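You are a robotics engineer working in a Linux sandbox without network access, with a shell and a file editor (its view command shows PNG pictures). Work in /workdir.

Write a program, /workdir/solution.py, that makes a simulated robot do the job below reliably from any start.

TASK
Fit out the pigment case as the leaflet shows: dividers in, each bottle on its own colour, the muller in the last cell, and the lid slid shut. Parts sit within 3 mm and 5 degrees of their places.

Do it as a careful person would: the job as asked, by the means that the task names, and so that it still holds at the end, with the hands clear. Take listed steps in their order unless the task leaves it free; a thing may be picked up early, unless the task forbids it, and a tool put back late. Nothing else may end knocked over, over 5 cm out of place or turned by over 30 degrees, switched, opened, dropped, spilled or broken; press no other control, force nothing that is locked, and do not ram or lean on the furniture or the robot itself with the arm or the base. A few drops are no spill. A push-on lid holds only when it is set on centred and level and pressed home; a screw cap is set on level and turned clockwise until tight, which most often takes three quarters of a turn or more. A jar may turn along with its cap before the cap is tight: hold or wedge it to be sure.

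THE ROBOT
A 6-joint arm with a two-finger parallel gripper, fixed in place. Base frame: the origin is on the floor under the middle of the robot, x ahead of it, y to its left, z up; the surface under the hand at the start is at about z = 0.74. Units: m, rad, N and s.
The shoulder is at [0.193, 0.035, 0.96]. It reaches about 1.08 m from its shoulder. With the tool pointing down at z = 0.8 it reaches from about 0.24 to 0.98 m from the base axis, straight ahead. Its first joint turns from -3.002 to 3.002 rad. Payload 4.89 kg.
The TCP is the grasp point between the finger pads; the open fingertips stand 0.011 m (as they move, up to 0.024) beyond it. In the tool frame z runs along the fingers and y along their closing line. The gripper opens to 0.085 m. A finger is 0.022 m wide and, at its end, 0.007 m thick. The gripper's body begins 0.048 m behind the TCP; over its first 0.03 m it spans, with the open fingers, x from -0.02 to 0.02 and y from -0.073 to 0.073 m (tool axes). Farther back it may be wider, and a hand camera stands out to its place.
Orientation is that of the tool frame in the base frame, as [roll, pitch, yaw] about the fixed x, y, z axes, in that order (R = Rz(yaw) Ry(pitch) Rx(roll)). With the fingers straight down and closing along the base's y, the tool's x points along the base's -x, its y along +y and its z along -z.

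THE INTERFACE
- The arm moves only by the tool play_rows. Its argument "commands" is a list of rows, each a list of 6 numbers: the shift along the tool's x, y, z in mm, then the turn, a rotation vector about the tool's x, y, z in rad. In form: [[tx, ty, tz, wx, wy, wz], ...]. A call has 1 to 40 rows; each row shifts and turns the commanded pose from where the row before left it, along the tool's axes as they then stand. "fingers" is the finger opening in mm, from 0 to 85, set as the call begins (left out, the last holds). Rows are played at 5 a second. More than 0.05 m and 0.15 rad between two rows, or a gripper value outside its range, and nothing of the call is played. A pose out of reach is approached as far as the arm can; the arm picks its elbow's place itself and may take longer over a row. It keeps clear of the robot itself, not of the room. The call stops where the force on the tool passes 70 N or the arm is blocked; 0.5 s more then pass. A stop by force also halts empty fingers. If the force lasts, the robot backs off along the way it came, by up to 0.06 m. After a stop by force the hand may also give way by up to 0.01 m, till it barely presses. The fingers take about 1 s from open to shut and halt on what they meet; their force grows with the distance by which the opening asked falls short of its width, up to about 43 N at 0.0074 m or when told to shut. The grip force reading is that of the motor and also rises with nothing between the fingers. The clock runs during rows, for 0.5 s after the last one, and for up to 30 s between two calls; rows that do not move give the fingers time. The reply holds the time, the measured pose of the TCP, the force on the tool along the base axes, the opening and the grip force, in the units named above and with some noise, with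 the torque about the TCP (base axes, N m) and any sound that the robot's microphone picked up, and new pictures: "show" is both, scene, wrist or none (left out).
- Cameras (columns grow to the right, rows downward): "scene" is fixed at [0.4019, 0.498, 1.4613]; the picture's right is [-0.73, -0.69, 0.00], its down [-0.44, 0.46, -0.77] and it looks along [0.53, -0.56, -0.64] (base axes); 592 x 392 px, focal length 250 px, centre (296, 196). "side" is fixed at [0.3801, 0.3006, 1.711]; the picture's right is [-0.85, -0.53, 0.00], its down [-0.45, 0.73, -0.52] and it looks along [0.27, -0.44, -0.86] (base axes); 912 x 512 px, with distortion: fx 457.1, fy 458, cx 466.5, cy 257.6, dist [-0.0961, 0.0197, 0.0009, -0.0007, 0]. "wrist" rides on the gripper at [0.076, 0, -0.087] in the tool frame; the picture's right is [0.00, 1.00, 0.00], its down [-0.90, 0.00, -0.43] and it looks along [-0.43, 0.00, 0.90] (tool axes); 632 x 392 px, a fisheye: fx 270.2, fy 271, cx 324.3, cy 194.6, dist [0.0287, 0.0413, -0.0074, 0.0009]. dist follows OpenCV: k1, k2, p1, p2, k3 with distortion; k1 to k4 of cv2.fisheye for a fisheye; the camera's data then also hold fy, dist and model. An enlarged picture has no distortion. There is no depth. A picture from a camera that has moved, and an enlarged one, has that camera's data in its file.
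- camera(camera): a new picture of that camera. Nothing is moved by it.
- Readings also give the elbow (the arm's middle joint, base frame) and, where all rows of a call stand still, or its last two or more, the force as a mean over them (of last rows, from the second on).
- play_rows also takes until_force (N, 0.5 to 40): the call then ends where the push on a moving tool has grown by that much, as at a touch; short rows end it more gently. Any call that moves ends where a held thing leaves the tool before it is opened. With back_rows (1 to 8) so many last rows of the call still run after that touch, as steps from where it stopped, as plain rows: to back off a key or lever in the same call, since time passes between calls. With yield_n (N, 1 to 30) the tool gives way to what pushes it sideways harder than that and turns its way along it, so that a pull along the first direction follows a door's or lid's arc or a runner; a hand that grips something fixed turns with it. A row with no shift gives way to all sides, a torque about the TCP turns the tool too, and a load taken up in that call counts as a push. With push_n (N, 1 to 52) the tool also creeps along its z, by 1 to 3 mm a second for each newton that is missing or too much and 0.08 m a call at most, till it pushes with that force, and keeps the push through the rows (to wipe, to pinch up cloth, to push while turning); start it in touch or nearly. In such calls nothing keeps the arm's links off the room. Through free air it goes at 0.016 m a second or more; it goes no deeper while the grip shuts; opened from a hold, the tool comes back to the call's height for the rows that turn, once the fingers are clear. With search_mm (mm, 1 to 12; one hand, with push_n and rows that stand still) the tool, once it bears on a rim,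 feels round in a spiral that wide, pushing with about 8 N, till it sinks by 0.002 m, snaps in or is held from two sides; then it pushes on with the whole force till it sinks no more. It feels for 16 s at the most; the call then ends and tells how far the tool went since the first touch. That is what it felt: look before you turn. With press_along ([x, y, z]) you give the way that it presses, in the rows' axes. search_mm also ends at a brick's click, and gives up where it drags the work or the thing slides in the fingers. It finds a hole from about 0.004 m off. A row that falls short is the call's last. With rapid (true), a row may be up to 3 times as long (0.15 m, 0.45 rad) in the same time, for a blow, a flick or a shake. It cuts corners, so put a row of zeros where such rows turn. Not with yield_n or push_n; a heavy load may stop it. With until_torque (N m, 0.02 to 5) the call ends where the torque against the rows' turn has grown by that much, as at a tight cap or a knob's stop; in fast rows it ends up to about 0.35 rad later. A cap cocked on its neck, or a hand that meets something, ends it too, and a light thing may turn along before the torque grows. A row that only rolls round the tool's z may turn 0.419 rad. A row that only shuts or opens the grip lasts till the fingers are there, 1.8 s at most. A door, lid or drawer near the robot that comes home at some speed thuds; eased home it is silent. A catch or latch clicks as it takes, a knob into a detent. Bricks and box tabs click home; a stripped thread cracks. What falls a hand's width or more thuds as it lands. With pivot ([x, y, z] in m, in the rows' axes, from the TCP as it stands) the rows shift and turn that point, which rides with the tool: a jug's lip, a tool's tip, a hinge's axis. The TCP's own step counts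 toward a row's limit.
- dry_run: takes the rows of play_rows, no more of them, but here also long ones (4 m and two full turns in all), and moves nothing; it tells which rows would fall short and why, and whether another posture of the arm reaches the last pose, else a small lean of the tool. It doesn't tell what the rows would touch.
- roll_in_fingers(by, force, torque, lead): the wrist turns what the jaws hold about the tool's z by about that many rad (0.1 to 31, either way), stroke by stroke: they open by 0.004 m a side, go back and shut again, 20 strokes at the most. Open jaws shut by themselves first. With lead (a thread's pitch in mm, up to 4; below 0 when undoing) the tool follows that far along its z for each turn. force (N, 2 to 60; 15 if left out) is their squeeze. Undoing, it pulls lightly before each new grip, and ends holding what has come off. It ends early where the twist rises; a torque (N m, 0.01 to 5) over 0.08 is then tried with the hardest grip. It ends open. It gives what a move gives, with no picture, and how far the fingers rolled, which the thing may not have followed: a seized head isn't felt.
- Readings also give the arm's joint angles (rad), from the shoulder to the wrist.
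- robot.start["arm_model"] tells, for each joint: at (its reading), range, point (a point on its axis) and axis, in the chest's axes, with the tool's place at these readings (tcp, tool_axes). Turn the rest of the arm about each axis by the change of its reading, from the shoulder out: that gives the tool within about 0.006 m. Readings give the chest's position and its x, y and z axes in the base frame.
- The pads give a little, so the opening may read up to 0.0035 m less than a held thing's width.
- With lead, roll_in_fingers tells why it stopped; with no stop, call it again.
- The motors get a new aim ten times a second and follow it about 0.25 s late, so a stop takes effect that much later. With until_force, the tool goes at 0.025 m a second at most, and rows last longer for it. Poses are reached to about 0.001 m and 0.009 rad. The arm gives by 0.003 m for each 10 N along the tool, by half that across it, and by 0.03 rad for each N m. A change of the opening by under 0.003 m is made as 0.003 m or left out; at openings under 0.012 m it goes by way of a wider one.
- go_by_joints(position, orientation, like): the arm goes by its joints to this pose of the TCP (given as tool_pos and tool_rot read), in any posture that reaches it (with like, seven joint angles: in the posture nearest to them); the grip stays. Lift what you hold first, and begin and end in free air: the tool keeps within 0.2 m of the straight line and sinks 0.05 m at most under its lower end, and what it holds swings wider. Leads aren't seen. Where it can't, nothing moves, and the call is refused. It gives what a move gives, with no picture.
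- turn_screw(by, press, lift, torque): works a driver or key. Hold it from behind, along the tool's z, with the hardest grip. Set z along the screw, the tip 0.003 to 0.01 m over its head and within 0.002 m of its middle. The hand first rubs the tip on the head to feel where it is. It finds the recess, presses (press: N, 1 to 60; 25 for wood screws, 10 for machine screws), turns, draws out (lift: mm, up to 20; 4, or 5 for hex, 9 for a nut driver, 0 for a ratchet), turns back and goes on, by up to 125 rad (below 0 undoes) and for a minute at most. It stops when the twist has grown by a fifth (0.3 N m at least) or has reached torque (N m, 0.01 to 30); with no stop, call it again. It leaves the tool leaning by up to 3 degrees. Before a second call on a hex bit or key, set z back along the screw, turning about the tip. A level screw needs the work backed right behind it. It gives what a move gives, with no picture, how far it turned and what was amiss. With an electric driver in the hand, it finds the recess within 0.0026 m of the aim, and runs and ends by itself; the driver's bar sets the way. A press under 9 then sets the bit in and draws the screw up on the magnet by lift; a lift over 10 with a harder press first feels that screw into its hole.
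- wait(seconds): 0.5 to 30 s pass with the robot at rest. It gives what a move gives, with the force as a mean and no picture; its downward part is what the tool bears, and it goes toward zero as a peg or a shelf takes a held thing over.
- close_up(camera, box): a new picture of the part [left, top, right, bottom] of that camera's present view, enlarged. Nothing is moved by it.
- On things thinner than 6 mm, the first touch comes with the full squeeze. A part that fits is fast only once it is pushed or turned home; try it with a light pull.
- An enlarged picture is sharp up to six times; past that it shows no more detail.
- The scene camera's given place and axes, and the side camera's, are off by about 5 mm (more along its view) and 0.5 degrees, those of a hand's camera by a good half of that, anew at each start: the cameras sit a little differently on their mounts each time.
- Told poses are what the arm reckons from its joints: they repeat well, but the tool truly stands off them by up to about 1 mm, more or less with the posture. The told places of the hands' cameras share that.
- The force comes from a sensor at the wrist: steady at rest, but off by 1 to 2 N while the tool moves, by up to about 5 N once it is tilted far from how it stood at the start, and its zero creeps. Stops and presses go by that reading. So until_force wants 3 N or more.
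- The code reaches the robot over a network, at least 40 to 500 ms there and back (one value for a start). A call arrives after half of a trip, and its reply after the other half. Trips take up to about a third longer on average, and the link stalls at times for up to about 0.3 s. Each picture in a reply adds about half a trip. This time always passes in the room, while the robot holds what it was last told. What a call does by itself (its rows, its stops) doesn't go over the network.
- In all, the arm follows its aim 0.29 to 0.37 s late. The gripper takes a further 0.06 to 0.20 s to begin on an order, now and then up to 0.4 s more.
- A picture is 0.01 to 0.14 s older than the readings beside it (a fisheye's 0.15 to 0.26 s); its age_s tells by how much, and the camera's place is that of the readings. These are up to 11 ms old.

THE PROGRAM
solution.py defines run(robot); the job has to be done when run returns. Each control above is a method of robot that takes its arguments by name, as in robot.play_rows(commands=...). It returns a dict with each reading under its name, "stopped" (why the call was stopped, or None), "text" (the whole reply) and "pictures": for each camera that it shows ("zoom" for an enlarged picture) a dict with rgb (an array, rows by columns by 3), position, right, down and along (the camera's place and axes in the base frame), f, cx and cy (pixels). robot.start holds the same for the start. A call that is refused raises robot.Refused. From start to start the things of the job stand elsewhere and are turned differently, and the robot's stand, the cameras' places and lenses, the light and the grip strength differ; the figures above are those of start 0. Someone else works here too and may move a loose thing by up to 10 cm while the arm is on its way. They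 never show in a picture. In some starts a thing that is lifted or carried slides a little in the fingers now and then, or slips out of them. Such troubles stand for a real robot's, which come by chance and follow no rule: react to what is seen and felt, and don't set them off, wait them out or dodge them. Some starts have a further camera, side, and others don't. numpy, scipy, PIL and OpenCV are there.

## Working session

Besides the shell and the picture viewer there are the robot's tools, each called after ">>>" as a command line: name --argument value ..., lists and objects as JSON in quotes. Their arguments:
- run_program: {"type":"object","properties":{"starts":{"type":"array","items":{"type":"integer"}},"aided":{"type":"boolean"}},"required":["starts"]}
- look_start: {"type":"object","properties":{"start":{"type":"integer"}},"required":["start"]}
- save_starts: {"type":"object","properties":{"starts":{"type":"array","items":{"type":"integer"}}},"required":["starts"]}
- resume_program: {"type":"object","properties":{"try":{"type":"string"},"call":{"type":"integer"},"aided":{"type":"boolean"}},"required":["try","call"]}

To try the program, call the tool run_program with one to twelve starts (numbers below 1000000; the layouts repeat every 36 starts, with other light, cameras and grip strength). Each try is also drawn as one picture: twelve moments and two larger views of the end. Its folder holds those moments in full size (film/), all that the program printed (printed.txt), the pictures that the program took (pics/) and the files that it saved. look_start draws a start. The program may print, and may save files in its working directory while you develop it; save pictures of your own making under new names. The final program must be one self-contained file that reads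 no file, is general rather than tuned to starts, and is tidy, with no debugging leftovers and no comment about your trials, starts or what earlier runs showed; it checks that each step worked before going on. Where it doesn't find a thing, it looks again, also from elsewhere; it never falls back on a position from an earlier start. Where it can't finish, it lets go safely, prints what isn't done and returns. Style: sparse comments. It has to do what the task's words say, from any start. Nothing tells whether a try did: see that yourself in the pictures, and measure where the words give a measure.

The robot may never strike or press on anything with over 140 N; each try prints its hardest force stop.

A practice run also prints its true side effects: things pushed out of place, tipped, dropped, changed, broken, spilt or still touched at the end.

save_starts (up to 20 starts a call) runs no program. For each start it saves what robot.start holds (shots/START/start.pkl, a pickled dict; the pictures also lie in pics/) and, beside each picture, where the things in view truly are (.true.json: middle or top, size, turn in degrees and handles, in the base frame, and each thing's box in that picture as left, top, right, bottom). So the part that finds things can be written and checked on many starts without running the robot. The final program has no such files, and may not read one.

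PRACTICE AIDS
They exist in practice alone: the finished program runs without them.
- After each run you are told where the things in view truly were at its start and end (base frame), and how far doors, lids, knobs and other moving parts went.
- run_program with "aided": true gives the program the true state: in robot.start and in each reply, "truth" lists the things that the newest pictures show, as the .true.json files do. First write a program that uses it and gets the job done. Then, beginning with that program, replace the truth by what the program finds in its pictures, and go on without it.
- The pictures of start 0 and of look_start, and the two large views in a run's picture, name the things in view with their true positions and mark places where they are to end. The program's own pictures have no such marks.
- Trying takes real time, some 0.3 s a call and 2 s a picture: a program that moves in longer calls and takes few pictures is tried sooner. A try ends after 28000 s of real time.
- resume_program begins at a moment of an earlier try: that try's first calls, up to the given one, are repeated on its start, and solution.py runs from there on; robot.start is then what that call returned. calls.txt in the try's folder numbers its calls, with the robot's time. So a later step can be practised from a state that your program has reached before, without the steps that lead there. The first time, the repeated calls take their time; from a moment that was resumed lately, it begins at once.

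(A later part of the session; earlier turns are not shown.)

```bash
cd /workdir && cat src/h_job.py; for f in dev/full.py dev/hooks.py dev/drop.py dev/d1.py dev/mk.sh dev/ed.py; do echo "### $f"; cat $f; done
```

```text
class Job:
    """The steps of the leaflet."""

    def __init__(self, arm, bench, parts):
        self.arm, self.bench = arm, bench
        self.held = None
        bench.parts = parts
        for part, rest in zip(parts, RACKS):
            part.pose = bench.case @ rest
        parts[-1].pose = bench.case @ LID_REST
        bench.face(apply(bench.case, [-0.15, -0.17, 0]), 0.36)
        learn_light(bench, arm.picture())

    def survey(self):
        """Looks for the missing parts: over the table from one place after another, and then in the case."""
        arm, bench = self.arm, self.bench
        places = [part.last for part in bench.missing() if part.last is not None]
        places += list(apply(bench.case, [(-0.27, -0.02, 0), (-0.1, -0.2, 0), (-0.3, 0.15, 0), (-0.38, -0.22, 0),
                                          (0.25, -0.15, 0), (0, 0, 0), (0, -0.35, 0)]))
        for place in itertools.takewhile(lambda _: bench.missing(), places):
            sightings = []
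            with suppress(NoWay):
                bench.face(place, 0.38)
                chart = Chart(bench, arm.picture(), place, 0.36, [WHOLE_CASE])
                sightings = [(*found, part) for part in bench.missing() for found in chart.sightings(part)]
            for _, point, part in sorted(sightings, key=first, reverse=True):
                if part.pose is None:
                    with suppress(NoWay):
                        part.pose = Look(bench, point, part.shape.size + 0.06).find(part)
        for x in itertools.takewhile(lambda _: bench.missing(), (-0.07, 0.07, 0)):
            look = Look(bench, apply(bench.case, [x, 0, 0.04]), 0.12)
            for part in bench.missing():
                part.pose = look.find(part)

    def check(self, part):
        """Looks at the part where it is thought to be."""
        bench, pose, half = self.bench, part.pose, part.shape.size + 0.06
        if bench.is_home(part, pose):
            sure, seen = Look(bench, part.middle, half, [(5, 0)]).confirm(part, pose, 1.5 * MM)
            if sure >= 1 and bench.is_home(part, seen):
                part.pose = seen
                return
        part.last = part.middle
        part.pose = Look(bench, part.middle, half).find(part, [pose])

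    def take(self, part, grasp, gap, pose):
        arm, bench, back = self.arm, self.bench, shift(z=-0.02)
        bench.travel(bench.overhead(pose @ grasp.pose @ back), gap=gap)
        hover = arm.aim
        sure, pose = Look(bench, part.middle, part.shape.size + 0.03, ()).confirm(part, pose, 1.5 * MM)
        if sure < 0.9:
            raise Trouble("it is not where it was")
        part.pose, tool = pose, pose @ grasp.pose
        if arm.move(tool @ back, feel=5):
            arm.move(hover)
            raise Trouble("the hand met something")
        if not arm.move(tool, feel=5, pace=0.01) or norm((arm.pose - tool)[:3, 3]) < 2.5 * MM:
            arm.grip(0)
        if abs(arm.gap - grasp.width) > 3.5 * MM:
            arm.grip(gap)
            arm.move(tool @ back, hover, pace=0.02)
            raise Trouble("the grip missed")
        self.held = inv(arm.pose) @ pose
        if grasp.width < 0.01:
            pads, normal = shift(z=fingertip(grasp.width)), self.held[:3, 1]
            self.held = pads @ swing(normal, Y * np.sign(normal[1])) @ inv(pads) @ self.held
            self.held[1, 3] = 0
        part.lose()

    def lift(self):
        """Lifts the held part clear of a rack, keeping to the plane of the pads."""
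        closing = self.arm.aim[:3, 1] * (self.arm.gap < 0.01)
        self.arm.move(shift(*0.018 * (Z - closing * closing[2])) @ self.arm.aim, pace=0.005)

    def holds(self):
        return self.held is not None and self.arm.gap > 1.2 * MM

    def sight(self, part, seat):
        """Sees how the part sits in the fingers, and gives the tool's pose that has it in the seat."""
        arm, bench, shape = self.arm, self.bench, part.shape
        pose, in_case = arm.pose @ self.held, seat.outline is case_outline
        view = arm.picture(apply(arm.pose, [0.025, 0, 0.03]), 0.13)
        aims = {LID: [(-X * 0.09, 0.1)], SHORT: [(shape.middle, 0.075)]}.get(shape, [])
        views = [view] + [arm.picture(apply(pose, point), half) for point, half in aims]
        pads, trials = arm.pose @ shift(z=fingertip(arm.gap) - 0.006), []
        for play, doubt in ((0.4, 0), (2, 0.03), (5, 0.1)):
            spread = np.array([play, 0.5, 0.2 + play / 2, 8, 20 * play, 8]) * MM
            seen, edges = refit(shape, pose, views, spread, (1.2 + 2 * play, 1 + play / 2, 1, 0.7), pads)
            trials.append((edges - doubt, seen))
        edges, pose = max(trials, key=first)
        if edges > 0.6:
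            self.held = inv(arm.pose) @ pose
        elif in_case or not self.holds():
            raise Trouble("it is not seen in the fingers")
        case = bench.case
        if seat.outline:
            view.hide(apply(pose, shape.skin))
            for other in bench.others(part):
                if bench.is_home(other, other.pose):
                    view.hide(apply(other.pose, other.shape.skin))
            case, edges = fit(seat.outline, case, [view], [0.002, 0.002, 0.0005, 0.001, 0.001, 0.005], (4, 2, 1.2, 1))
            if edges < 0.5:
                raise Trouble("its place is not seen")
            if in_case:
                bench.case = bench.case @ nudge(six_of(inv(bench.case) @ case) * [1, 1, 0, 0, 0, 1])
        tool = case @ seat.pose @ inv(self.held)
        if arm.posture(tool)[0] > arm.length or bench.clearance(tool, arm.gap, part) < -2.5 * MM:
            raise Trouble("it has slid too far in the fingers")
        return tool

    def steady(self, part, goal, tolerance):
        """Makes runs at a tool pose till the held part is within the tolerance (mm, along its own axes)."""
        arm, skin = self.arm, part.shape.skin
        for attempt in range(6):
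            if attempt:
                arm.move(shift(z=3 * MM) @ goal @ turn([0.012] * 3))
            arm.move(goal)
            error = apply(inv(goal @ self.held) @ arm.pose @ self.held, skin) - skin
            if (np.abs(error) < np.multiply(tolerance, MM * (1 + 0.15 * attempt))).all():
                break

    def grope(self, tool):
        """Brushes a divider across the rails that it has met till it catches between them, and lowers it there."""
        arm, across = self.arm, self.bench.case[:3, 1]
        touch, pressed = arm.pose[2, 3], shift(z=-2 * MM) @ arm.aim
        arm.move(pressed)
        for side in (-2, 2, -4.5, 4.5):
            caught = arm.move(shift(*across * side * MM) @ pressed, feel=3, pace=0.7 * MM)
            if caught or arm.pose[2, 3] < touch - 1.2 * MM:
                break
        tool = placed(tool, [*arm.pose[:2, 3], tool[2, 3]])
        arm.move(shift(z=-7 * MM) @ tool, feel=6, pace=0.003)
        return tool

    def lower(self, part, seat):
        arm, bench, shape = self.arm, self.bench, part.shape
        above = bench.clear_of(seat, shift(z=4 * MM))
        bench.travel(shift(z=6 * MM) @ above @ bench.case @ seat.pose @ inv(self.held), apply(self.held, shape.skin))
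        for x, y in ((0, 0), (0, 0), (0, 0.85), (0, -0.85), (1.4, 0), (-1.4, 0), (0, 1.7), (0, -1.7)):
            tool = self.sight(part, seat._replace(pose=seat.pose @ shift(x * MM, y * MM)))
            self.steady(part, above @ tool, (0.8, 0.5 if part.racks else 0.8, 2))
            arm.move(shift(z=-7 * MM) @ tool, feel=4, pace=0.02)
            if seat.outline not in (None, case_outline) and seat.slack < arm.pose[2, 3] - tool[2, 3] < 0.014:
                tool = self.grope(tool)
            elif part.racks and 2.5 * MM < arm.pose[2, 3] - tool[2, 3] < 0.016:
                arm.move(shift(z=-0.01) @ tool, feel=10, pace=0.003)
            if arm.pose[2, 3] - tool[2, 3] < seat.slack:
                return
            arm.move(above @ tool, pace=0.02)
        raise Trouble("it does not go in")

    def shove(self, tool):
        """Slides the held lid up to its stop, and tells whether that came at this tool pose."""
        arm, along = self.arm, self.bench.case[:3, 0]
        if not arm.move(shift(*along * 0.004) @ tool, feel=5, pace=0.02):
            arm.move(shift(*along * -0.004) @ tool, feel=4, pace=MM)
        return (arm.pose - tool)[:3, 3] @ along < 2 * MM

    def slide(self, part, seat):
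        arm, bench = self.arm, self.bench
        outside = bench.clear_of(seat, np.eye(4))
        bench.travel(outside @ bench.case @ seat.pose @ inv(self.held), apply(self.held, part.shape.skin))
        for y, z in ((0, 0), (0, 1), (0, -1), (1.2, 0), (-1.2, 0), (0, 2), (0, -2), (0, 3)):
            tool = self.sight(part, seat._replace(pose=seat.pose @ shift(0, y * MM, z * MM)))
            self.steady(part, outside @ tool, (2, 0.8, 0.8))
            if self.shove(tool):
                return
            arm.move(outside @ tool, pace=0.015)
        raise Trouble("it does not slide in")

    def release(self, part):
        arm = self.arm
        part.pose, self.held = arm.pose @ self.held, None
        arm.grip(opening(arm.gap))
        ways = shift(z=0.025) @ arm.aim, arm.aim @ shift(z=-0.025)
        arm.move(max(ways, key=lambda pose: self.bench.clearance(pose, 0) + arm.reaches(pose, 0)), pace=0.01)

    def drag(self, part):
        """Draws a part out of a tight spot under the fingertips."""
        arm, bench = self.arm, self.bench
        tool, way = plan_drag(bench, part)
        bench.balked.append(tool)
        bench.travel(shift(z=0.02) @ tool, gap=0)
        if arm.move(shift(z=-0.012) @ tool, feel=4, pace=0.005):
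            arm.move(shift(z=-4 * MM) @ arm.aim)
            arm.move(way @ arm.aim, feel=7, pace=0.004)
        arm.move(shift(z=0.03) @ arm.aim, pace=0.01)
        part.pose = shift(*(arm.aim - tool)[:2, 3]) @ part.pose

    def carry(self, part, grasp, gap, pose, seat):
        arm, bench = self.arm, self.bench
        bench.balked.append(pose @ grasp.pose)
        self.take(part, grasp, gap, pose)
        bench.balked[-1] = bench.case @ seat.pose @ grasp.pose
        if part.racks and on_track(pose, bench.case @ seat.pose):
            way = apply(bench.case @ seat.pose, part.shape.middle) - part.last
            tool = shift(*pose[:3, 0] * (way @ pose[:3, 0])) @ arm.aim
            if part.shape is LID:
                self.shove(tool)
            else:
                arm.move(tool, feel=8, pace=0.004)
        else:
            self.lift()
            (self.lower if seat.out[2] else self.slide)(part, seat)
        self.release(part)
        bench.balked.pop()

    def let_go(self, part):
        """After a mishap, sets down what is still held, or notes where it has fallen."""
        arm, bench, shape = self.arm, self.bench, part.shape
        arm.rest()
        pose = arm.pose @ self.held
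        if shape is LID and bench.room(apply(pose, shape.skin)) < 0:
            self.release(part)
        for seats in stopovers(bench, part, pose):
            seat = self.holds() and best_seat(bench, part, inv(self.held), opening(arm.gap), seats)[1]
            if seat:
                with suppress(Trouble):
                    self.lower(part, seat)
                    self.release(part)
        for spot in free_spots(bench, part, pose[:3, 3], shape.size + 0.02) if self.holds() else []:
            with suppress(Trouble):
                tool = bench.rested(shape, placed(pose, apply(bench.case, spot))) @ inv(self.held)
                bench.travel(shift(z=0.04) @ tool, apply(self.held, shape.skin))
                break
        if self.holds():
            with suppress(Trouble):
                arm.move(shift(z=-0.01) @ bench.rested(shape, arm.aim @ self.held) @ inv(self.held), feel=4, pace=0.02)
            self.release(part)
        if self.held is not None:
            part.pose, self.held = bench.rested(shape, arm.pose @ self.held), None

    def fit_in(self, part):
        """Works on a part till it is seen in its place."""
        part.done = False
        for attempt in range(24):
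            try:
                if part.pose is not None and (attempt or part.racks):
                    self.check(part)
                if part.pose is None:
                    self.survey()
                if part.pose is None:
                    break
                if self.bench.is_home(part, part.pose):
                    part.done = True
                    return
                if step := plan(self.bench, part):
                    self.carry(part, *step)
                else:
                    self.drag(part)
            except Trouble as trouble:
                print(f"{part.name}: {trouble}")
                if self.held is not None:
                    with suppress(Trouble):
                        self.let_go(part)
        raise Trouble(f"the {part.name} is not found" if part.pose is None else f"the {part.name} cannot be fitted")

    def work(self):
        """Takes the steps in order, and looks the filled cells over before the lid goes on."""
        *contents, lid = self.bench.parts
        self.survey()
        for part in contents:
            self.fit_in(part)
        look = Look(self.bench, apply(self.bench.case, Z * 0.04), 0.14, [(5, 0)])
        for part in contents:
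            if part.name in CELLS and look.confirm(part, part.pose, 1.5 * MM)[0] < 1:
                self.check(part)
                self.fit_in(part)
        self.fit_in(lid)


def kit():
    """The parts in the leaflet's order."""
    def home(pose, slack=3 * MM):
        return Seat(pose, Z * (RIM + 4 * MM), slack, case_outline)

    racks = [Seat(pose, slack=5.5 * MM, outline=rack_outline(pose, half)) for pose, half in zip(RACKS, RACK_HALVES)]
    parts = [Part("long divider", LONG, "wood", home(np.eye(4)), racks[:1])]
    parts += [Part("short divider", SHORT, "wood", home(shift(x) @ turn(Z * 90 * DEG)), racks)
              for x in (-PITCH, 0, PITCH)]
    parts += [Part(name, MULLER if name == "muller" else BOTTLE, name, home(shift(*cell), 8 * MM))
              for name, cell in CELLS.items()]
    return parts + [Part("lid", LID, "yellow ochre", Seat(shift(0.003, 0, 0.0597), X * 0.227), [Seat(LID_REST)])]


def run(robot):
    arm, parts = Arm(robot), kit()
    try:
        job = Job(arm, find_case(arm), parts)
        try:
            job.work()
        finally:
            if job.holds():
                arm.grip(opening(arm.gap))
            arm.move(job.bench.overhead(arm.aim, rise=0.05))
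    except Trouble as trouble:
        print(f"Stopped: {trouble}.")
    undone = [part.name for part in parts if not part.done]
    print("Not done: " + ", ".join(undone) if undone else "The case is fitted out and shut.")
### dev/full.py
import traceback
def _true(part,point):
    key={'muller':'muller','lid':'sliding lid'}.get(part.name,part.name)
    c=[t for t in STATE.get('truth') or [] if key in t['name']]
    return min(c,key=lambda t:norm(np.array(t['centre'])-point)) if c else None
def _cmp(part,pose):
    if pose is None: return 'None'
    m=apply(pose,part.shape.middle); t=_true(part,m); K=STATE['bench'].case
    s=f"at {apply(inv(K),m)*1000} tilt {np.arccos(min(1,pose[2,2]))/DEG:.1f}"
    return s+(f" ERR {(m-t['centre'])*1000} ttilt {t['tilt']}" if t else '')
def _wrap(cls,name,after):
    f=getattr(cls,name) if cls else globals()[name]
    def g(*a,**k):
        t=_time.process_time(); r=f(*a,**k); after(r,_time.process_time()-t,*a); return r
    setattr(cls,name,g) if cls else globals().__setitem__(name,g)
_wrap(Look,'find',lambda r,t,s,p,*a:log('FIND',p.name,_cmp(p,r),f'{t:.1f}s'))
_wrap(Look,'confirm',lambda r,t,s,p,q,*a:log('  confirm'+str(len(s.charts)),p.name,round(r[0],2),s.note,_cmp(p,r[1])))
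_wrap(None,'plan_drag',lambda r,t,b,p:log('PLAN drag',apply(inv(b.case),r[0][:3,3])*1000,b.case[:3,:3].T@r[1][:3,3]*1000,f'{t:.1f}s'))
_wrap(None,'plan',lambda r,t,b,p:r and log('PLAN',p.name,'w',r[0].width,'cost',round(r[0].cost,1),'rel tilt',round(np.arccos(-r[0].pose[2,2])/DEG),'pick tilt',round(np.arccos(min(1,-(r[2]@r[0].pose)[2,2]))/DEG),'to',r[3].pose[:3,3]*1000,round(np.arccos(min(1,r[3].pose[2,2]))/DEG),f'{t:.1f}s'))
_sight=Job.sight
def _sight2(self,part,seat):
    h,K=self.held,self.bench.case; STATE['fits']=[]
    try: return _sight(self,part,seat)
    finally: log('SIGHT',part.name,'slid',six_of(self.held@inv(h))*1000,'case',six_of(inv(K)@self.bench.case)[[0,1,5]]*1000,STATE['fits'][-4:],'true',_inhand(part),_cmp(part,self.arm.pose@self.held))
Job.sight=_sight2
_wrap(None,'fit',lambda r,t,*a:STATE.setdefault('fits',[]).append(round(r[1],2)))
_ji=Job.__init__
def _ji2(s,*a): STATE['job']=s; _ji(s,*a)
Job.__init__=_ji2
def _inhand(part):
    j=STATE['job']; m=apply(j.arm.pose@j.held,part.shape.middle); t=_true(part,m)
    return apply(inv(j.arm.pose),t['centre'])*1000 if t else None
_wrap(Job,'take',lambda r,t,s,p,*a:log('HELD',p.name,apply(s.held,p.shape.middle)*1000,'true',_inhand(p)))
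_print=print
def print(*a,**k):
    if 'file' not in k: log('PRINT',*a)
    _print(*a,**k)
_run=run
def run(robot):
    try: _run(Spy(robot))
    except Exception: log(traceback.format_exc()); raise
    log('END cpu',_time.process_time())
### dev/hooks.py

import pickle, time as _time
np.set_printoptions(suppress=True, linewidth=220, precision=1)
LOG = open('log.txt', 'w')
STATE = {'n': 0, 'calls': 0}
def log(*a): print(f"[{STATE['calls']}]", *a, file=LOG, flush=True)
_vinit = View.__init__
def _view_init(self, picture, tool, gap, mount, lean):
    _vinit(self, picture, tool, gap, mount, lean)
    self.n = STATE['n']; STATE['n'] += 1
    p = dict(picture); p['rgb'] = cv2.imencode('.png', picture['rgb'])[1]
    pickle.dump((p, tool, gap, mount, lean, STATE.get('truth'), STATE.get('bench') and STATE['bench'].case), open(f'v{self.n:03d}.pkl', 'wb'))
    log('view', self.n)
View.__init__ = _view_init
_binit = Bench.__init__
def _bench_init(self, *a):
    _binit(self, *a); STATE['bench'] = self
Bench.__init__ = _bench_init
class Spy:
    def __init__(self, robot):
        self._r = robot; self.start = robot.start; self.Refused = robot.Refused
    def __getattr__(self, name):
        def call(**kw):
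            r = getattr(self._r, name)(**kw); STATE['calls'] += 1
            if r.get('truth') is not None: STATE['truth'] = r['truth']
            if 'tool_pos' in r:
                extra = [l for l in r['text'].split('\n') if l.split(':')[0] not in ('time','tool_pos','tool_rot','contact_force','ft_torque','finger_gap','finger_force','joint angles','elbow','chest position','chest axes','mean force',"joints allow a turn about the tool's z of")]
                log('   .', name, len(kw.get('commands', [])), {k: (round(v,1) if isinstance(v,float) else v) for k, v in kw.items() if k != 'commands'}, r['tool_pos'], 'F', r.get('mean force', r['contact_force']), 'T', r['ft_torque'], 'g', r['finger_gap'], r['finger_force'], [e[:40] if 'as was asked' in e else e for e in extra] or '')
            return r
        return call
### dev/drop.py
# practice only: lets go of parts in mid-air at random places along their way, to practise picking them up
def _drop(job,part,rng,share):
    arm,b=job.arm,job.bench
    g,gap,pose,seat=plan(b,part); job.take(part,g,gap,pose); job.lift()
    load=apply(job.held,part.shape.skin)
    P=share(rng)
    best=None
    for tilt in (0,):
        for Q in part.shape.alike(b.case@P):
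            T=b.overhead(Q@inv(job.held),load); c=strain(b,[T])
            if best is None or c<best[0]: best=(c,T)
    b.travel(best[1],load)
    arm.move(shift(*rng.normal(size=2)*.008,0)@arm.aim,gap=arm.gap+.02) if best[0]<1 else arm.grip(arm.gap+.02)
    part.pose,job.held=b.rested(part.shape,arm.pose@job.held),None
    log('DROP',part.name,P[:3,3]*1000)
def _recover(job,part,until,n=12):
    for k in range(n):
        try:
            if part.pose is not None: job.check(part)
            if part.pose is None: job.survey()
            if part.pose is None: break
            if until(part): log('RESULT ok',k); return True
            if step:=plan(job.bench,part): job.carry(part,*step)
            else: job.drag(part)
        except Trouble as e:
            log('PRINT',e)
            if 'no way to take' in str(e): break
            if job.held is not None:
                with suppress(Trouble): job.let_go(part)
    log('RESULT FAIL'); return False
### dev/d1.py
def _work(job):
    b=job.bench; job.survey(); rng=np.random.default_rng(int(b.arm.lens.rgb.sum())%100000)
    job.fit_in(b.parts[0]); ok=bad=0
    def place(rng):
        a=RACKS[rng.integers(1,4)][:3,3]; s=rng.uniform(.1,1)
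        if rng.random()<.5: e,yaw=RACKS[0][:3,3],0
        else: e,yaw=np.array([rng.choice([-1,0,1])*PITCH,0,0]),rng.choice([-1,1])*90*DEG
        return shift(*a+(e-a)*s)@turn(Z*yaw*s)@turn(X*rng.normal()*.03)
    for part in b.parts[1:4]:
        home=part.home; part.home=part.racks[0]
        until=lambda p:on_track(p.pose,b.case@RACKS[0])
        if not _recover(job,part,until): break
        while ok+bad<7:
            try: _drop(job,part,rng,place)
            except Trouble as e:
                log('PRINT',e)
                if job.held is not None: job.let_go(part)
            if _recover(job,part,until): ok+=1
            else: bad+=1; break
        if ok+bad>=7 or part.pose is None: break
    _print('ok',ok,'bad',bad)
    for p in b.parts: p.done=True
Job.work=_work
### dev/mk.sh
#!/bin/bash
cd /workdir; cat src/*.py dev/hooks.py $1 > solution.py && python3 -c "import ast;ast.parse(open('solution.py').read())"
### dev/ed.py
def sub(f,*pairs):
    f='/workdir/'+f; s=open(f).read()
    for a,b in zip(pairs[::2],pairs[1::2]):
        assert s.count(a)==1,(f,s.count(a),a)
        s=s.replace(a,b)
    open(f,'w').write(s)
def block(f,start,end,new):
    f='/workdir/'+f; s=open(f).read(); a=s.index(start); b=s.index(end,a+1) if end else len(s)
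    open(f,'w').write(s[:a]+new+s[b:])
```

View /workdir/start0/pics/000_side.png

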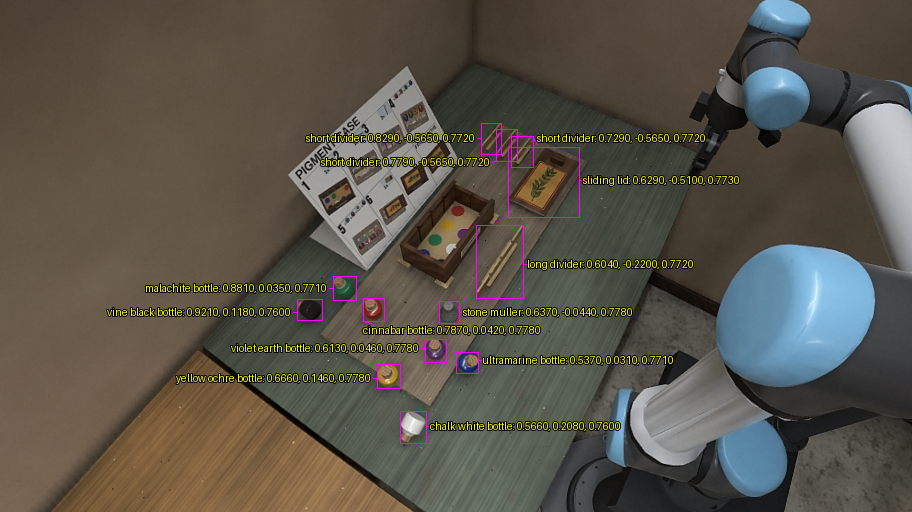

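```bash
cd /workdir && ls runs | tail -8; cat dev/br.py; for d in runs/024_*; do [ -d $d ] && { echo == $d; grep -n -E "PLAN drag|FIND|RESULT|DROP" $d/log.txt | grep -B1 -A1 -E "PLAN drag|FAIL" | cut -c1-170; }; done 2>/dev/null | head -120
```

```text
023_start108
023_start109
023_start110
023_start111
024_start100
024_start105
024_start107
024_start83
# brief story of a run: br.py RUN [from to]
import re,sys,glob
lo,hi=(int(sys.argv[2]),int(sys.argv[3])) if len(sys.argv)>2 else (0,1e9)
num=lambda s:','.join(f'{float(x):.0f}' for x in s.split())
for f in sorted(glob.glob(f'runs/{sys.argv[1]}*/log.txt')):
    out=[]; on=len(sys.argv)>2
    for l in open(f):
        m=re.match(r'\[(\d+)\] (\w+) (.*)',l)
        if not m or not lo<=int(m[1])<=hi: continue
        c,k,r=m.groups(); v=re.findall(r'\[([^\]]*)\]',r); s=None
        if k=='DROP' or 'left the tool' in r: on=True
        if not on: continue
        if k=='DROP': s=f'\n@{c} {r[:5]}'
        elif k=='FIND':
            if not v: s='F-'
            else:
                t=re.search(r'tilt (\S+)',r)[1]; s=f'F({num(v[0])} t{float(t):.0f}'
                if len(v)>1:
                    e=max(abs(float(x)) for x in v[1].split()); tt=float(re.search(r'ttilt (\S+)',r)[1])
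                    if e>3 or abs(tt-float(t))>8: s+=f' !e{e:.0f}/t{tt:.0f}@{c}'
                s+=')'
        elif k=='PLAN': s='drag('+num(v[1])+')' if r.startswith('drag') else f"w{float(re.search(r' w (\S+)',r)[1])*1000:.0f}>{num(v[0])}"
        elif k=='PRINT': s=f'"{re.sub(r".*: ","",r.split(";")[0])[-18:]}"@{c}'
        elif k=='RESULT': s=r.upper()
        if s: out.append(s)
    print('==',f.split('/')[1]); 
    for line in ' '.join(out).split('\n'):
        if line.strip(): print(line if len(line)<620 else line[:430]+' ... '+line[-180:])
== runs/024_start100
360:[194] FIND short divider at [  27.1 -107.4   -5.5] tilt 90.0 ERR [-0.1 -0.1  0.1] ttilt 90 1.2s
361:[194] PLAN drag [  27.1 -107.4   23.2] [ 0.1 20.   0. ] 0.3s
384:[205] FIND short divider at [ 27.4 -98.   -5.6] tilt 90.0 ERR [-0.1  0.3  0. ] ttilt 90 1.3s
385:[205] PLAN drag [  26.6 -109.    25.5] [ 0. 20.  0.] 0.5s
406:[216] FIND short divider at [ 27.8 -78.6  -5.6] tilt 90.0 ERR [-0.2 -0.3  0.1] ttilt 90 1.2s
407:[216] PLAN drag [ 27.4 -83.8  24.8] [-20.   0.   0.] 0.2s
428:[227] FIND short divider at [  9.3 -78.7  -5.5] tilt 90.0 ERR [-0.3 -0.2  0.2] ttilt 90 1.2s
429:[227] PLAN drag [  9.  -83.8  24.9] [-20.   0.   0.] 0.3s
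450:[238] FIND short divider at [ -0.2 -78.3  -5.5] tilt 90.0 ERR [-0.8 -0.2  0.2] ttilt 90 1.2s
451:[238] PLAN drag [ -0.6 -89.3  25.6] [-20.   0.   0.] 0.3s
472:[249] FIND short divider at [ -3.1 -78.1  -5.5] tilt 90.0 ERR [-0.6 -0.   0.1] ttilt 90 1.2s
473:[249] PLAN drag [ -3.5 -89.1  25.6] [-20.   0.   0.] 0.3s
494:[260] FIND short divider at [-16.1 -77.9  -5.6] tilt 90.0 ERR [-0.7  0.3  0.1] ttilt 90 1.2s
495:[260] PLAN drag [-16.2 -83.   24.8] [20.  0. -0.] 0.3s
516:[271] FIND short divider at [-10.6 -78.   -5.4] tilt 90.0 ERR [ 0.2 -0.7  0.3] ttilt 90 1.2s
517:[271] PLAN drag [-10.7 -83.1  25. ] [20.  0. -0.] 0.3s
538:[282] FIND short divider at [  1.7 -78.   -5.5] tilt 90.0 ERR [-0.2 -0.3  0.1] ttilt 90 1.3s
539:[282] PLAN drag [  1.2 -89.   25.6] [20.  0. -0.] 0.3s
560:[293] FIND short divider at [ 19.6 -78.   -5.6] tilt 90.0 ERR [-0.5  0.   0.1] ttilt 90 1.4s
561:[293] PLAN drag [ 18.9 -89.   25.5] [-20.  -0.   0.] 0.3s
582:[304] FIND short divider at [  0.9 -78.3  -5.6] tilt 90.0 ERR [0.  0.  0.1] ttilt 90 1.4s
583:[304] PLAN drag [  0.4 -89.3  25.5] [20.  0. -0.] 0.3s
604:[315] FIND short divider at [ 20.7 -78.6  -5.5] tilt 90.0 ERR [-0.2 -0.2  0.1] ttilt 90 1.4s
605:[315] PLAN drag [ 19.9 -89.6  25.6] [-20.   -0.1   0. ] 0.3s
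611:[320] RESULT FAIL
630:[326] FIND short divider at [344.7  29.8  11.9] tilt 0.0 ERR [-0.5  0.2 -0.4] ttilt 0 1.1s
--
985:[582] FIND short divider at [165.8  24.2  -0.3] tilt 108.1 ERR [-0.9 -0.3  1.3] ttilt 104 1.2s
986:[582] PLAN drag [165.8  24.2  28.4] [20.   0.7 -0. ] 0.6s
1007:[592] FIND short divider at [167.6  26.5  -5.8] tilt 90.0 ERR [ 0.   0.1 -0.1] ttilt 90 1.3s
== runs/024_start105
451:[244] FIND short divider at [-39.6 -27.5   5.2] tilt 74.3 ERR [0.4 0.  3.9] ttilt 90 0.9s
452:[244] PLAN drag [-39.6 -27.5  33.9] [20. -0.  0.] 0.2s
465:[255] FIND short divider at [-26.3 -25.4   2.3] tilt 76.5 ERR [ 0.4 -1.3  1. ] ttilt 90 0.3s
466:[255] PLAN drag [-26.3 -25.4  31. ] [20. -0.  0.] 0.6s
481:[266] FIND short divider at [-20.2 -23.4   1.4] tilt 80.0 ERR [ 2.4 -1.4  0.1] ttilt 90 0.5s
482:[266] PLAN drag [-20.2 -23.4  30.1] [-20.  -0.  -0.] 0.8s
497:[277] FIND short divider at [-29.6 -23.6   0.6] tilt 81.3 ERR [ 0.3 -1.  -0.7] ttilt 90 0.5s
498:[277] PLAN drag [-29.6 -23.6  29.3] [20. -0.  0.] 1.1s
511:[288] FIND short divider at [-11.3 -22.2  -5.5] tilt 90.0 ERR [ 2.6 -0.3 -6.8] ttilt 90 0.3s
513:[288] RESULT FAIL
532:[294] FIND short divider at [345.2  30.8  11.9] tilt 0.0 ERR [-0.1 -1.1  0.6] ttilt 0 1.1s
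== runs/024_start107
257:[136] FIND short divider at [283.   24.    9.2] tilt 27.7 ERR [ 0.1 -0.9  1.2] ttilt 29 1.0s
258:[136] PLAN drag [277.7  15.6  50. ] [-19.    6.2   0. ] 0.4s
279:[147] FIND short divider at [275.7  22.1   6.6] tilt 37.3 ERR [-0.8 -0.6  1.7] ttilt 44 1.1s
280:[147] PLAN drag [283.7  10.   47.4] [-18.7   7.2   0. ] 0.3s
299:[156] FIND short divider at [274.9  21.9   6.2] tilt 50.4 ERR [-1.   0.3  1.2] ttilt 44 1.0s
300:[156] PLAN drag [272.6  17.3  36.6] [-18.8   6.9   0. ] 0.2s
321:[167] FIND short divider at [266.7  19.7   4.9] tilt 69.9 ERR [-1.2  0.5  2. ] ttilt 56 1.1s
--
373:[193] FIND short divider at [263.7   7.4   1.8] tilt 65.0 ERR [ 0.6  0.4 -0.1] ttilt 65 1.1s
374:[193] PLAN drag [263.7   7.4  30.5] [-20.   -0.4   0. ] 0.2s
395:[204] FIND short divider at [263.9   7.9   1.6] tilt 67.8 ERR [ 0.   0.3 -0.3] ttilt 67 1.0s
396:[204] PLAN drag [263.9   7.9  30.3] [-20.   -0.4   0. ] 0.2s
417:[215] FIND short divider at [263.6   8.1   1.7] tilt 68.3 ERR [ 0.2  0.5 -0.2] ttilt 68 1.1s
418:[215] PLAN drag [263.6   8.1  30.4] [-20.   -0.4   0. ] 0.2s
439:[226] FIND short divider at [263.6   8.3   2.2] tilt 73.3 ERR [-0.6  0.5  0.2] ttilt 74 1.0s
--
765:[422] FIND short divider at [260.7  24.7   1.7] tilt 58.5 ERR [ 0.8  0.4 -0.2] ttilt 58 1.2s
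766:[422] PLAN drag [260.7  24.7  30.4] [-18.9   6.5   0. ] 0.7s
787:[433] FIND short divider at [258.4  19.5  -5.6] tilt 90.0 ERR [-1.4 -0.2  0.5] ttilt 90 1.3s
--
1552:[871] FIND short divider at [344.5 -20.   49.4] tilt 90.1 ERR [-0.9 -0.4  0.4] ttilt 90 1.1s
1564:[879] RESULT FAIL
1583:[885] FIND short divider at [347.4  28.4  11.2] tilt 10.5 ERR [ 0.5 -0.3 -0.7] ttilt 10 1.1s
--
1637:[917] FIND short divider at [  41.8 -119.7    3. ] tilt 58.8 ERR [-0.7  0.3  2.1] ttilt 64 1.1s
1638:[917] PLAN drag [  41.8 -119.7   31.7] [  0. -20.  -0.] 0.6s
1661:[928] FIND short divider at [  43.1 -123.1    4.4] tilt 59.2 ERR [-2.1 -1.   2.4] ttilt 61 1.2s
1662:[928] PLAN drag [  43.1 -123.1   33.1] [-10.  -17.3   0. ] 0.6s
1685:[939] FIND short divider at [  41.2 -123.9    3.9] tilt 58.0 ERR [-0.8 -0.1  2. ] ttilt 60 1.0s
1686:[939] PLAN drag [  41.2 -123.9   32.6] [-10.  -17.3   0. ] 0.5s
1709:[950] FIND short divider at [  40.4 -124.7    3.9] tilt 56.7 ERR [-1.7 -0.3  2. ] ttilt 59 1.2s
1710:[950] PLAN drag [  40.4 -124.7   32.6] [-10.1 -17.3   0. ] 0.6s
1733:[961] FIND short divider at [  33.1 -112.6   -5.6] tilt 90.0 ERR [-0.6 -0.   0.5] ttilt 90 1.2s
1734:[961] PLAN drag [  30.7 -123.4   25.5] [-20.   34.7   0. ] 0.5s
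1755:[972] FIND short divider at [ 16.9 -85.   -2.9] tilt 100.7 ERR [-0.   0.2  3.1] ttilt 90 1.3s
1756:[972] PLAN drag [ 15.9 -90.1  27.5] [-17.3  10.    0. ] 0.5s
1777:[983] FIND short divider at [  6.  -78.9  -1.7] tilt 101.5 ERR [-0.8  0.1  4.3] ttilt 90 1.3s
1778:[983] PLAN drag [  5.1 -83.9  28.7] [-20.    0.3   0. ] 0.5s
1799:[994] FIND short divider at [ -1.3 -77.3  -3.2] tilt 102.9 ERR [ 0.8 -0.6  2.9] ttilt 90 1.4s
1800:[994] PLAN drag [ -2.2 -82.3  27.2] [20.  0. -0.] 0.6s
1821:[1005] FIND short divider at [ -0.1 -77.3  -3.5] tilt 101.5 ERR [-0.3  0.2  2.6] ttilt 90 1.3s
1822:[1005] PLAN drag [ -2.  -88.2  27.6] [20.  0. -0.] 0.4s
1843:[1016] FIND short divider at [  2.3 -77.6  -3.3] tilt 100.0 ERR [ 0.4 -0.2  2.8] ttilt 90 1.2s
1844:[1016] PLAN drag [  0.4 -88.5  27.8] [20.  0. -0.] 0.6s
1867:[1028] FIND short divider at [  9.3 -77.5  -3.4] tilt 100.6 ERR [ 0.5 -0.3  2.7] ttilt 90 1.3s
1868:[1028] PLAN drag [  6.2 -94.8  27.4] [20.  0. -0.] 0.5s
1874:[1033] RESULT FAIL
== runs/024_start83
403:[240] FIND short divider at [ 38.2 -94.7  -5.6] tilt 90.0 ERR [ 0.  -0.7  0.1] ttilt 90 1.1s
404:[240] PLAN drag [ 37.1 -99.8  24.8] [-19.3  -5.2   0. ] 0.1s
427:[251] FIND short divider at [  19.5 -100.2   -5.6] tilt 90.0 ERR [ 0.4 -0.6  0.1] ttilt 90 1.2s
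428:[251] PLAN drag [  19.5 -100.2   23.1] [19.3  5.1 -0. ] 0.1s
451:[262] FIND short divider at [ 28.  -97.   -5.6] tilt 90.0 ERR [ 0.6 -0.8  0. ] ttilt 90 1.2s
452:[262] PLAN drag [ 28. -97.  23.] [-19.3  -5.2   0. ] 0.2s
475:[273] FIND short divider at [   9.6 -102.5   -5.6] tilt 90.0 ERR [ 0.7 -0.9  0.1] ttilt 90 1.2s
476:[273] PLAN drag [   9.6 -102.5   23.1] [19.3  5.2 -0. ] 0.2s
499:[284] FIND short divider at [ 15.9 -99.8  -5.6] tilt 90.0 ERR [ 0.2 -0.3  0.1] ttilt 90 1.3s
500:[284] PLAN drag [  13.8 -110.6   25.5] [-19.3   5.2   0. ] 0.2s
523:[295] FIND short divider at [  3.8 -96.2  -5.6] tilt 90.0 ERR [ 0.3 -0.4  0. ] ttilt 90 1.5s
524:[295] PLAN drag [  3.8 -96.2  23. ] [-38.6 -10.3   0. ] 0.2s
547:[306] FIND short divider at [-10.6 -99.1  -5.6] tilt 90.0 ERR [-0.5 -1.1  0.1] ttilt 90 1.4s
548:[306] PLAN drag [ -11.4 -104.2   24.8] [-96.6 -25.7   0. ] 0.3s
571:[317] FIND short divider at [ -30.  -104.4   -5.6] tilt 90.0 ERR [ 0.5 -0.6  0.1] ttilt 90 1.4s
572:[317] PLAN drag [ -30.  -104.4   23.1] [19.3  5.1 -0. ] 0.3s
595:[328] FIND short divider at [ -25.1 -102.4   -5.6] tilt 90.0 ERR [ 0.4 -0.5  0.1] ttilt 90 1.4s
596:[328] PLAN drag [ -25.1 -102.4   23.1] [-19.3  -5.1   0. ] 0.3s
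619:[339] FIND short divider at [ -37.8 -104.7   -5.6] tilt 90.0 ERR [-0.2 -1.   0.1] ttilt 90 1.4s
620:[339] PLAN drag [ -38.3 -109.8   24.8] [-19.3  -5.1   0. ] 0.3s
641:[350] FIND short divider at [ -51.8 -107.7   -5.6] tilt 90.0 ERR [0.6 0.1 0.1] ttilt 90 1.3s
677:[370] FIND short divider at [  -0.1 -143.9   48.8] tilt 90.0 ERR [ 1.4 -0.8 -0.5] ttilt 90 1.0s
699:[387] RESULT FAIL
718:[393] FIND short divider at [344.9  30.1  11.9] tilt 0.0 ERR [ 0.1  0.3 -0.4] ttilt 0 1.0s
--
1749:[1194] FIND short divider at [   0.9 -250.2   -3.1] tilt 0.0 ERR [ 0.6 -0.3 -0.4] ttilt 0 1.2s
1809:[1245] RESULT FAIL
```

```bash
cd /workdir && cat dev/lib.py; cat dev/t9.py; cat dev/lg.sh
```

```text
import pickle,sys,json,time,glob
sys.path.insert(0,'/workdir/dev')
import kin
exec(''.join(open(f).read() for f in sorted(glob.glob('/workdir/src/*.py'))))
np.set_printoptions(suppress=True,linewidth=220,precision=2)
def load(run,n):
    p,tool,gap,mount,lean,truth,case=pickle.load(open(f'/workdir/runs/{run}/v{n:03d}.pkl','rb'))[:7]
    p=dict(p); p['rgb']=cv2.imdecode(p['rgb'],1)
    v=View(p,tool,gap,mount,lean); v.truth=truth; v.case=case; return v
def true_case(s):
    o,K=kin.case(s%36); T=np.eye(4); T[:3,:3]=K; T[:3,3]=o+[0,0,.76]; return T
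def img(v,g=.8): return (255*(v.rgb/255)**g).astype(np.uint8)[...,::-1].copy()
def dots(im,v,pts,col=(255,0,255),r=12):
    if len(pts)==0: return im
    for u in v.project(pts): cv2.circle(im,tuple(int(q) for q in np.clip(u*16,-1e6,1e6)),r,col,-1,cv2.LINE_AA,4)
    return im
def sheet(ims,cols,w=None,name='pics/m.png'):
    if w: ims=[cv2.resize(i,(w,int(i.shape[0]*w/i.shape[1])),interpolation=cv2.INTER_AREA if w<i.shape[1] else cv2.INTER_CUBIC) for i in ims]
    H=max(i.shape[0] for i in ims);W=max(i.shape[1] for i in ims)
    out=np.zeros((H*((len(ims)+cols-1)//cols),W*cols,3),np.uint8)
    for k,i in enumerate(ims): out[H*(k//cols):H*(k//cols)+i.shape[0],W*(k%cols):W*(k%cols)+i.shape[1]]=i
    cv2.imwrite('/workdir/'+name,out)
class Fake:
    def __init__(s,n): s.start=pickle.load(open(f'/workdir/shots/{n}/start.pkl','rb'))
def crop(v,p,pts,r=40,z=6):
    u=v.project(p); im=img(v); M=np.array([[z,0,(r-u[0])*z],[0,z,(r-u[1])*z]],float)
    c=cv2.warpAffine(im,M,(int(2*r*z),int(2*r*z)),flags=cv2.INTER_CUBIC)
    for q in (v.project(pts) if len(pts) else []): cv2.circle(c,tuple(int(a) for a in np.clip(M@np.r_[q,1],-9e3,9e3)),2 if z>3 else 1,(255,0,255),-1)
    return c
import re
def vw(run,call): return load(run,int(re.findall(rf'\[{call}\] view (\d+)',open(f'runs/{run}/log.txt').read())[0]))
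def offline(run,ns,half,point,known=()):
    vs=[load(run,n) for n in ns]
    for k in range(9,20):
        v0=load(run,k)
        if v0.fisheye is not None: break
    b=Bench(None,v0.case); learn_light(b,v0); b.case=vs[0].case; b.parts=kit()
    for i,P in known: b.parts[i].pose=b.case@(b.parts[i].home.pose if P is None else P)
    L=Look.__new__(Look); L.bench=b; L.point=apply(b.case,point); L.views=vs; L.charts=[Chart(b,v,apply(b.case,point),half+.05) for v in vs]
    return L,b
def drawn(v,shape,P,w=480):
    im=img(v)
    if P is not None: dots(im,v,apply(P,shape.outline(apply(inv(P),v.eye))[0]),r=18)
    return cv2.resize(im,(w,w*im.shape[0]//im.shape[1]),interpolation=cv2.INTER_AREA)
exec(open('dev/lib.py').read())
ims=[]
for ns in ([67,68],[73,74]):
    L,b=offline('020_start38',ns,0.12,(0,-0.16,0),[(0,None),(1,None),(2,None)])
    p=b.parts[3]
    t=time.time()
    P=L.find(p)
    print('t',time.time()-t, None if P is None else (apply(inv(b.case)@P,p.shape.middle)*1000, np.arccos(P[2,2])/DEG))
    print([ (t['name'],apply(inv(b.case),t['centre'])*1000,t['tilt']) for t in L.views[0].truth if 'divider' in t['name']])
    for g in divider_guesses(b,L.views,p):
        s,q=L.confirm(p,g); print(round(s,2),L.note,round(L.notches(p.shape,q),2),apply(inv(b.case)@q,p.shape.middle)*1000, np.arccos(q[2,2])/DEG)
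    ims+=[drawn(v,p.shape,P) for v in L.views]
sheet(ims,2)
#!/bin/bash
# lg.sh RUN pattern
for f in /workdir/runs/$1*/log.txt; do echo "== $(basename $(dirname $f))"; grep -E "${2:-PRINT|Trace|Error|END}" $f | cut -c1-${3:-190}; done
```

```bash
cd /workdir && sed -n '361,372p;429,438p;451,460p' runs/024_start100/log.txt | cut -c1-220; echo; sed -n '548,558p' runs/024_start83/log.txt | cut -c1-220
```

```text
[194] PLAN drag [  27.1 -107.4   23.2] [ 0.1 20.   0. ] 0.3s
[195]    . play_rows 15 {'fingers': 0.0} [0.5928, 0.456, 0.8033] F [-0.04, -0.57, 0.41] T [0.07, -0.04, 0.0] g 0.0 29.5 
[196]    . play_rows 9 {'until_force': 4} [0.5927, 0.4559, 0.7805] F [0.2, 0.0, 1.1] T [0.04, -0.02, 0.01] g 0.0 29.3 ['stopped in row 7: the force on the tool ']
[197]    . play_rows 3 {} [0.5927, 0.4559, 0.7805] F [-1.92, -1.74, 9.12] T [0.11, 0.03, 0.02] g 0.0 27.3 
[198]    . play_rows 8 {'until_force': 7} [0.6002, 0.4626, 0.7805] F [-0.2, 0.2, 2.0] T [0.0, -0.04, 0.01] g 0.0 29.7 ['stopped in row 5: the force on the tool ']
[199]    . play_rows 6 {} [0.6001, 0.4622, 0.8102] F [-0.06, -0.7, 0.32] T [0.09, 0.02, -0.01] g 0.0 29.8 
[200]    . play_rows 14 {'fingers': 30.0} [0.6713, 0.4322, 0.906] F [-0.13, -0.49, 0.26] T [0.04, -0.11, 0.01] g 0.03 0.0 
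[201] view 73
[202]    . play_rows 10 {'fingers': 30.0} [0.5497, 0.5123, 0.8942] F [0.07, -0.6, 0.42] T [0.08, 0.04, 0.0] g 0.03 0.0 
[203] view 74
[204]    . play_rows 9 {'fingers': 30.0} [0.5811, 0.4208, 0.888] F [-0.7, -0.66, -0.51] T [0.11, -0.13, 0.01] g 0.03 0.1 
[205] view 75
[227] PLAN drag [  9.  -83.8  24.9] [-20.   0.   0.] 0.3s
[228]    . play_rows 13 {'fingers': 0.0} [0.5966, 0.4858, 0.804] F [-0.34, -0.5, 0.04] T [0.03, -0.03, 0.03] g 0.0 29.9 
[229]    . play_rows 9 {'until_force': 4} [0.5968, 0.4855, 0.7824] F [0.6, -0.3, 1.1] T [0.06, 0.0, 0.03] g 0.0 30.2 ['stopped in row 7: the force on the tool ']
[230]    . play_rows 3 {} [0.5968, 0.4854, 0.7823] F [-1.56, 1.11, 7.89] T [0.05, -0.01, 0.0] g 0.0 26.3 
[231]    . play_rows 7 {'until_force': 7} [0.5908, 0.4925, 0.7824] F [-0.8, 0.0, 0.9] T [0.03, -0.03, 0.01] g 0.0 30.0 ['stopped in row 5: the force on the tool ']
[232]    . play_rows 6 {} [0.5909, 0.4924, 0.8119] F [-0.19, -0.82, -0.41] T [0.18, -0.01, 0.03] g 0.0 29.3 
[233]    . play_rows 14 {'fingers': 30.0} [0.6671, 0.468, 0.9053] F [-0.12, -0.63, 0.33] T [0.1, -0.06, 0.01] g 0.03 0.1 
[234] view 82
[235]    . play_rows 10 {'fingers': 30.0} [0.5422, 0.5436, 0.8942] F [0.07, -0.4, 0.37] T [0.06, 0.06, 0.01] g 0.03 0.1 
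[236] view 83
[238] PLAN drag [ -0.6 -89.3  25.6] [-20.   0.   0.] 0.3s
[239]    . play_rows 24 {'fingers': 0.0} [0.5863, 0.4886, 0.8062] F [-0.48, -0.69, -0.68] T [0.14, -0.1, 0.04] g 0.0 29.5 
[240]    . play_rows 9 {'until_force': 4} [0.5862, 0.4886, 0.7804] F [-0.3, -0.5, 0.7] T [0.09, -0.06, 0.0] g 0.0 29.8 ['stopped in row 8: the force on the tool ']
[241]    . play_rows 3 {} [0.5862, 0.4886, 0.7802] F [-1.71, -1.69, 7.21] T [0.27, -0.05, 0.06] g 0.0 29.6 
[242]    . play_rows 7 {'until_force': 7} [0.5842, 0.4909, 0.7803] F [-1.3, -0.5, -0.3] T [0.11, -0.2, -0.01] g 0.0 29.9 ['stopped in row 3: the force on the tool ']
[243]    . play_rows 6 {} [0.5842, 0.491, 0.8102] F [-0.54, -0.39, -0.8] T [0.07, -0.11, -0.01] g 0.0 29.9 
[244]    . play_rows 26 {'fingers': 30.0} [0.6658, 0.4716, 0.9058] F [-0.33, -0.46, 0.4] T [0.06, -0.09, 0.01] g 0.03 0.1 
[245] view 85
[246]    . play_rows 10 {'fingers': 30.0} [0.5404, 0.5464, 0.8947] F [-0.1, -0.42, 0.49] T [0.04, -0.01, 0.02] g 0.03 0.1 
[247] view 86

[306] PLAN drag [ -11.4 -104.2   24.8] [-96.6 -25.7   0. ] 0.3s
[307]    . play_rows 16 {'fingers': 0.0} [0.4505, -0.5332, 0.8052] F [0.04, -0.55, 1.74] T [0.11, 0.02, 0.01] g 0.0 28.0 
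[308]    . play_rows 9 {'until_force': 4} [0.4508, -0.533, 0.7825] F [0.2, -0.6, 2.5] T [0.1, 0.08, 0.01] g 0.0 28.2 ['stopped in row 7: the force on the tool ']
[309]    . play_rows 3 {} [0.4508, -0.533, 0.7823] F [-0.66, 1.32, 10.17] T [0.16, 0.13, 0.0] g 0.0 27.5 
[310]    . play_rows 27 {'until_force': 7} [0.4597, -0.517, 0.7821] F [0.2, -0.7, 1.1] T [0.1, 0.02, -0.01] g 0.0 27.7 ['stopped in row 7: the force on the tool ']
[311]    . play_rows 6 {} [0.4597, -0.5174, 0.812] F [-0.14, -0.59, 1.16] T [0.13, -0.01, 0.01] g 0.0 28.1 
[312]    . play_rows 17 {'fingers': 30.0} [0.429, -0.5904, 0.9059] F [0.27, -0.08, 0.27] T [0.0, 0.0, -0.01] g 0.03 0.0 
[313] view 97
[314]    . play_rows 10 {'fingers': 30.0} [0.5151, -0.4737, 0.8934] F [0.02, -0.51, 0.59] T [0.12, -0.05, 0.02] g 0.03 0.0 
[315] view 98
[316]    . play_rows 9 {'fingers': 30.0} [0.4222, -0.5002, 0.8879] F [0.0, -0.36, 1.59] T [0.03, 0.06, 0.01] g 0.03 0.0 
```

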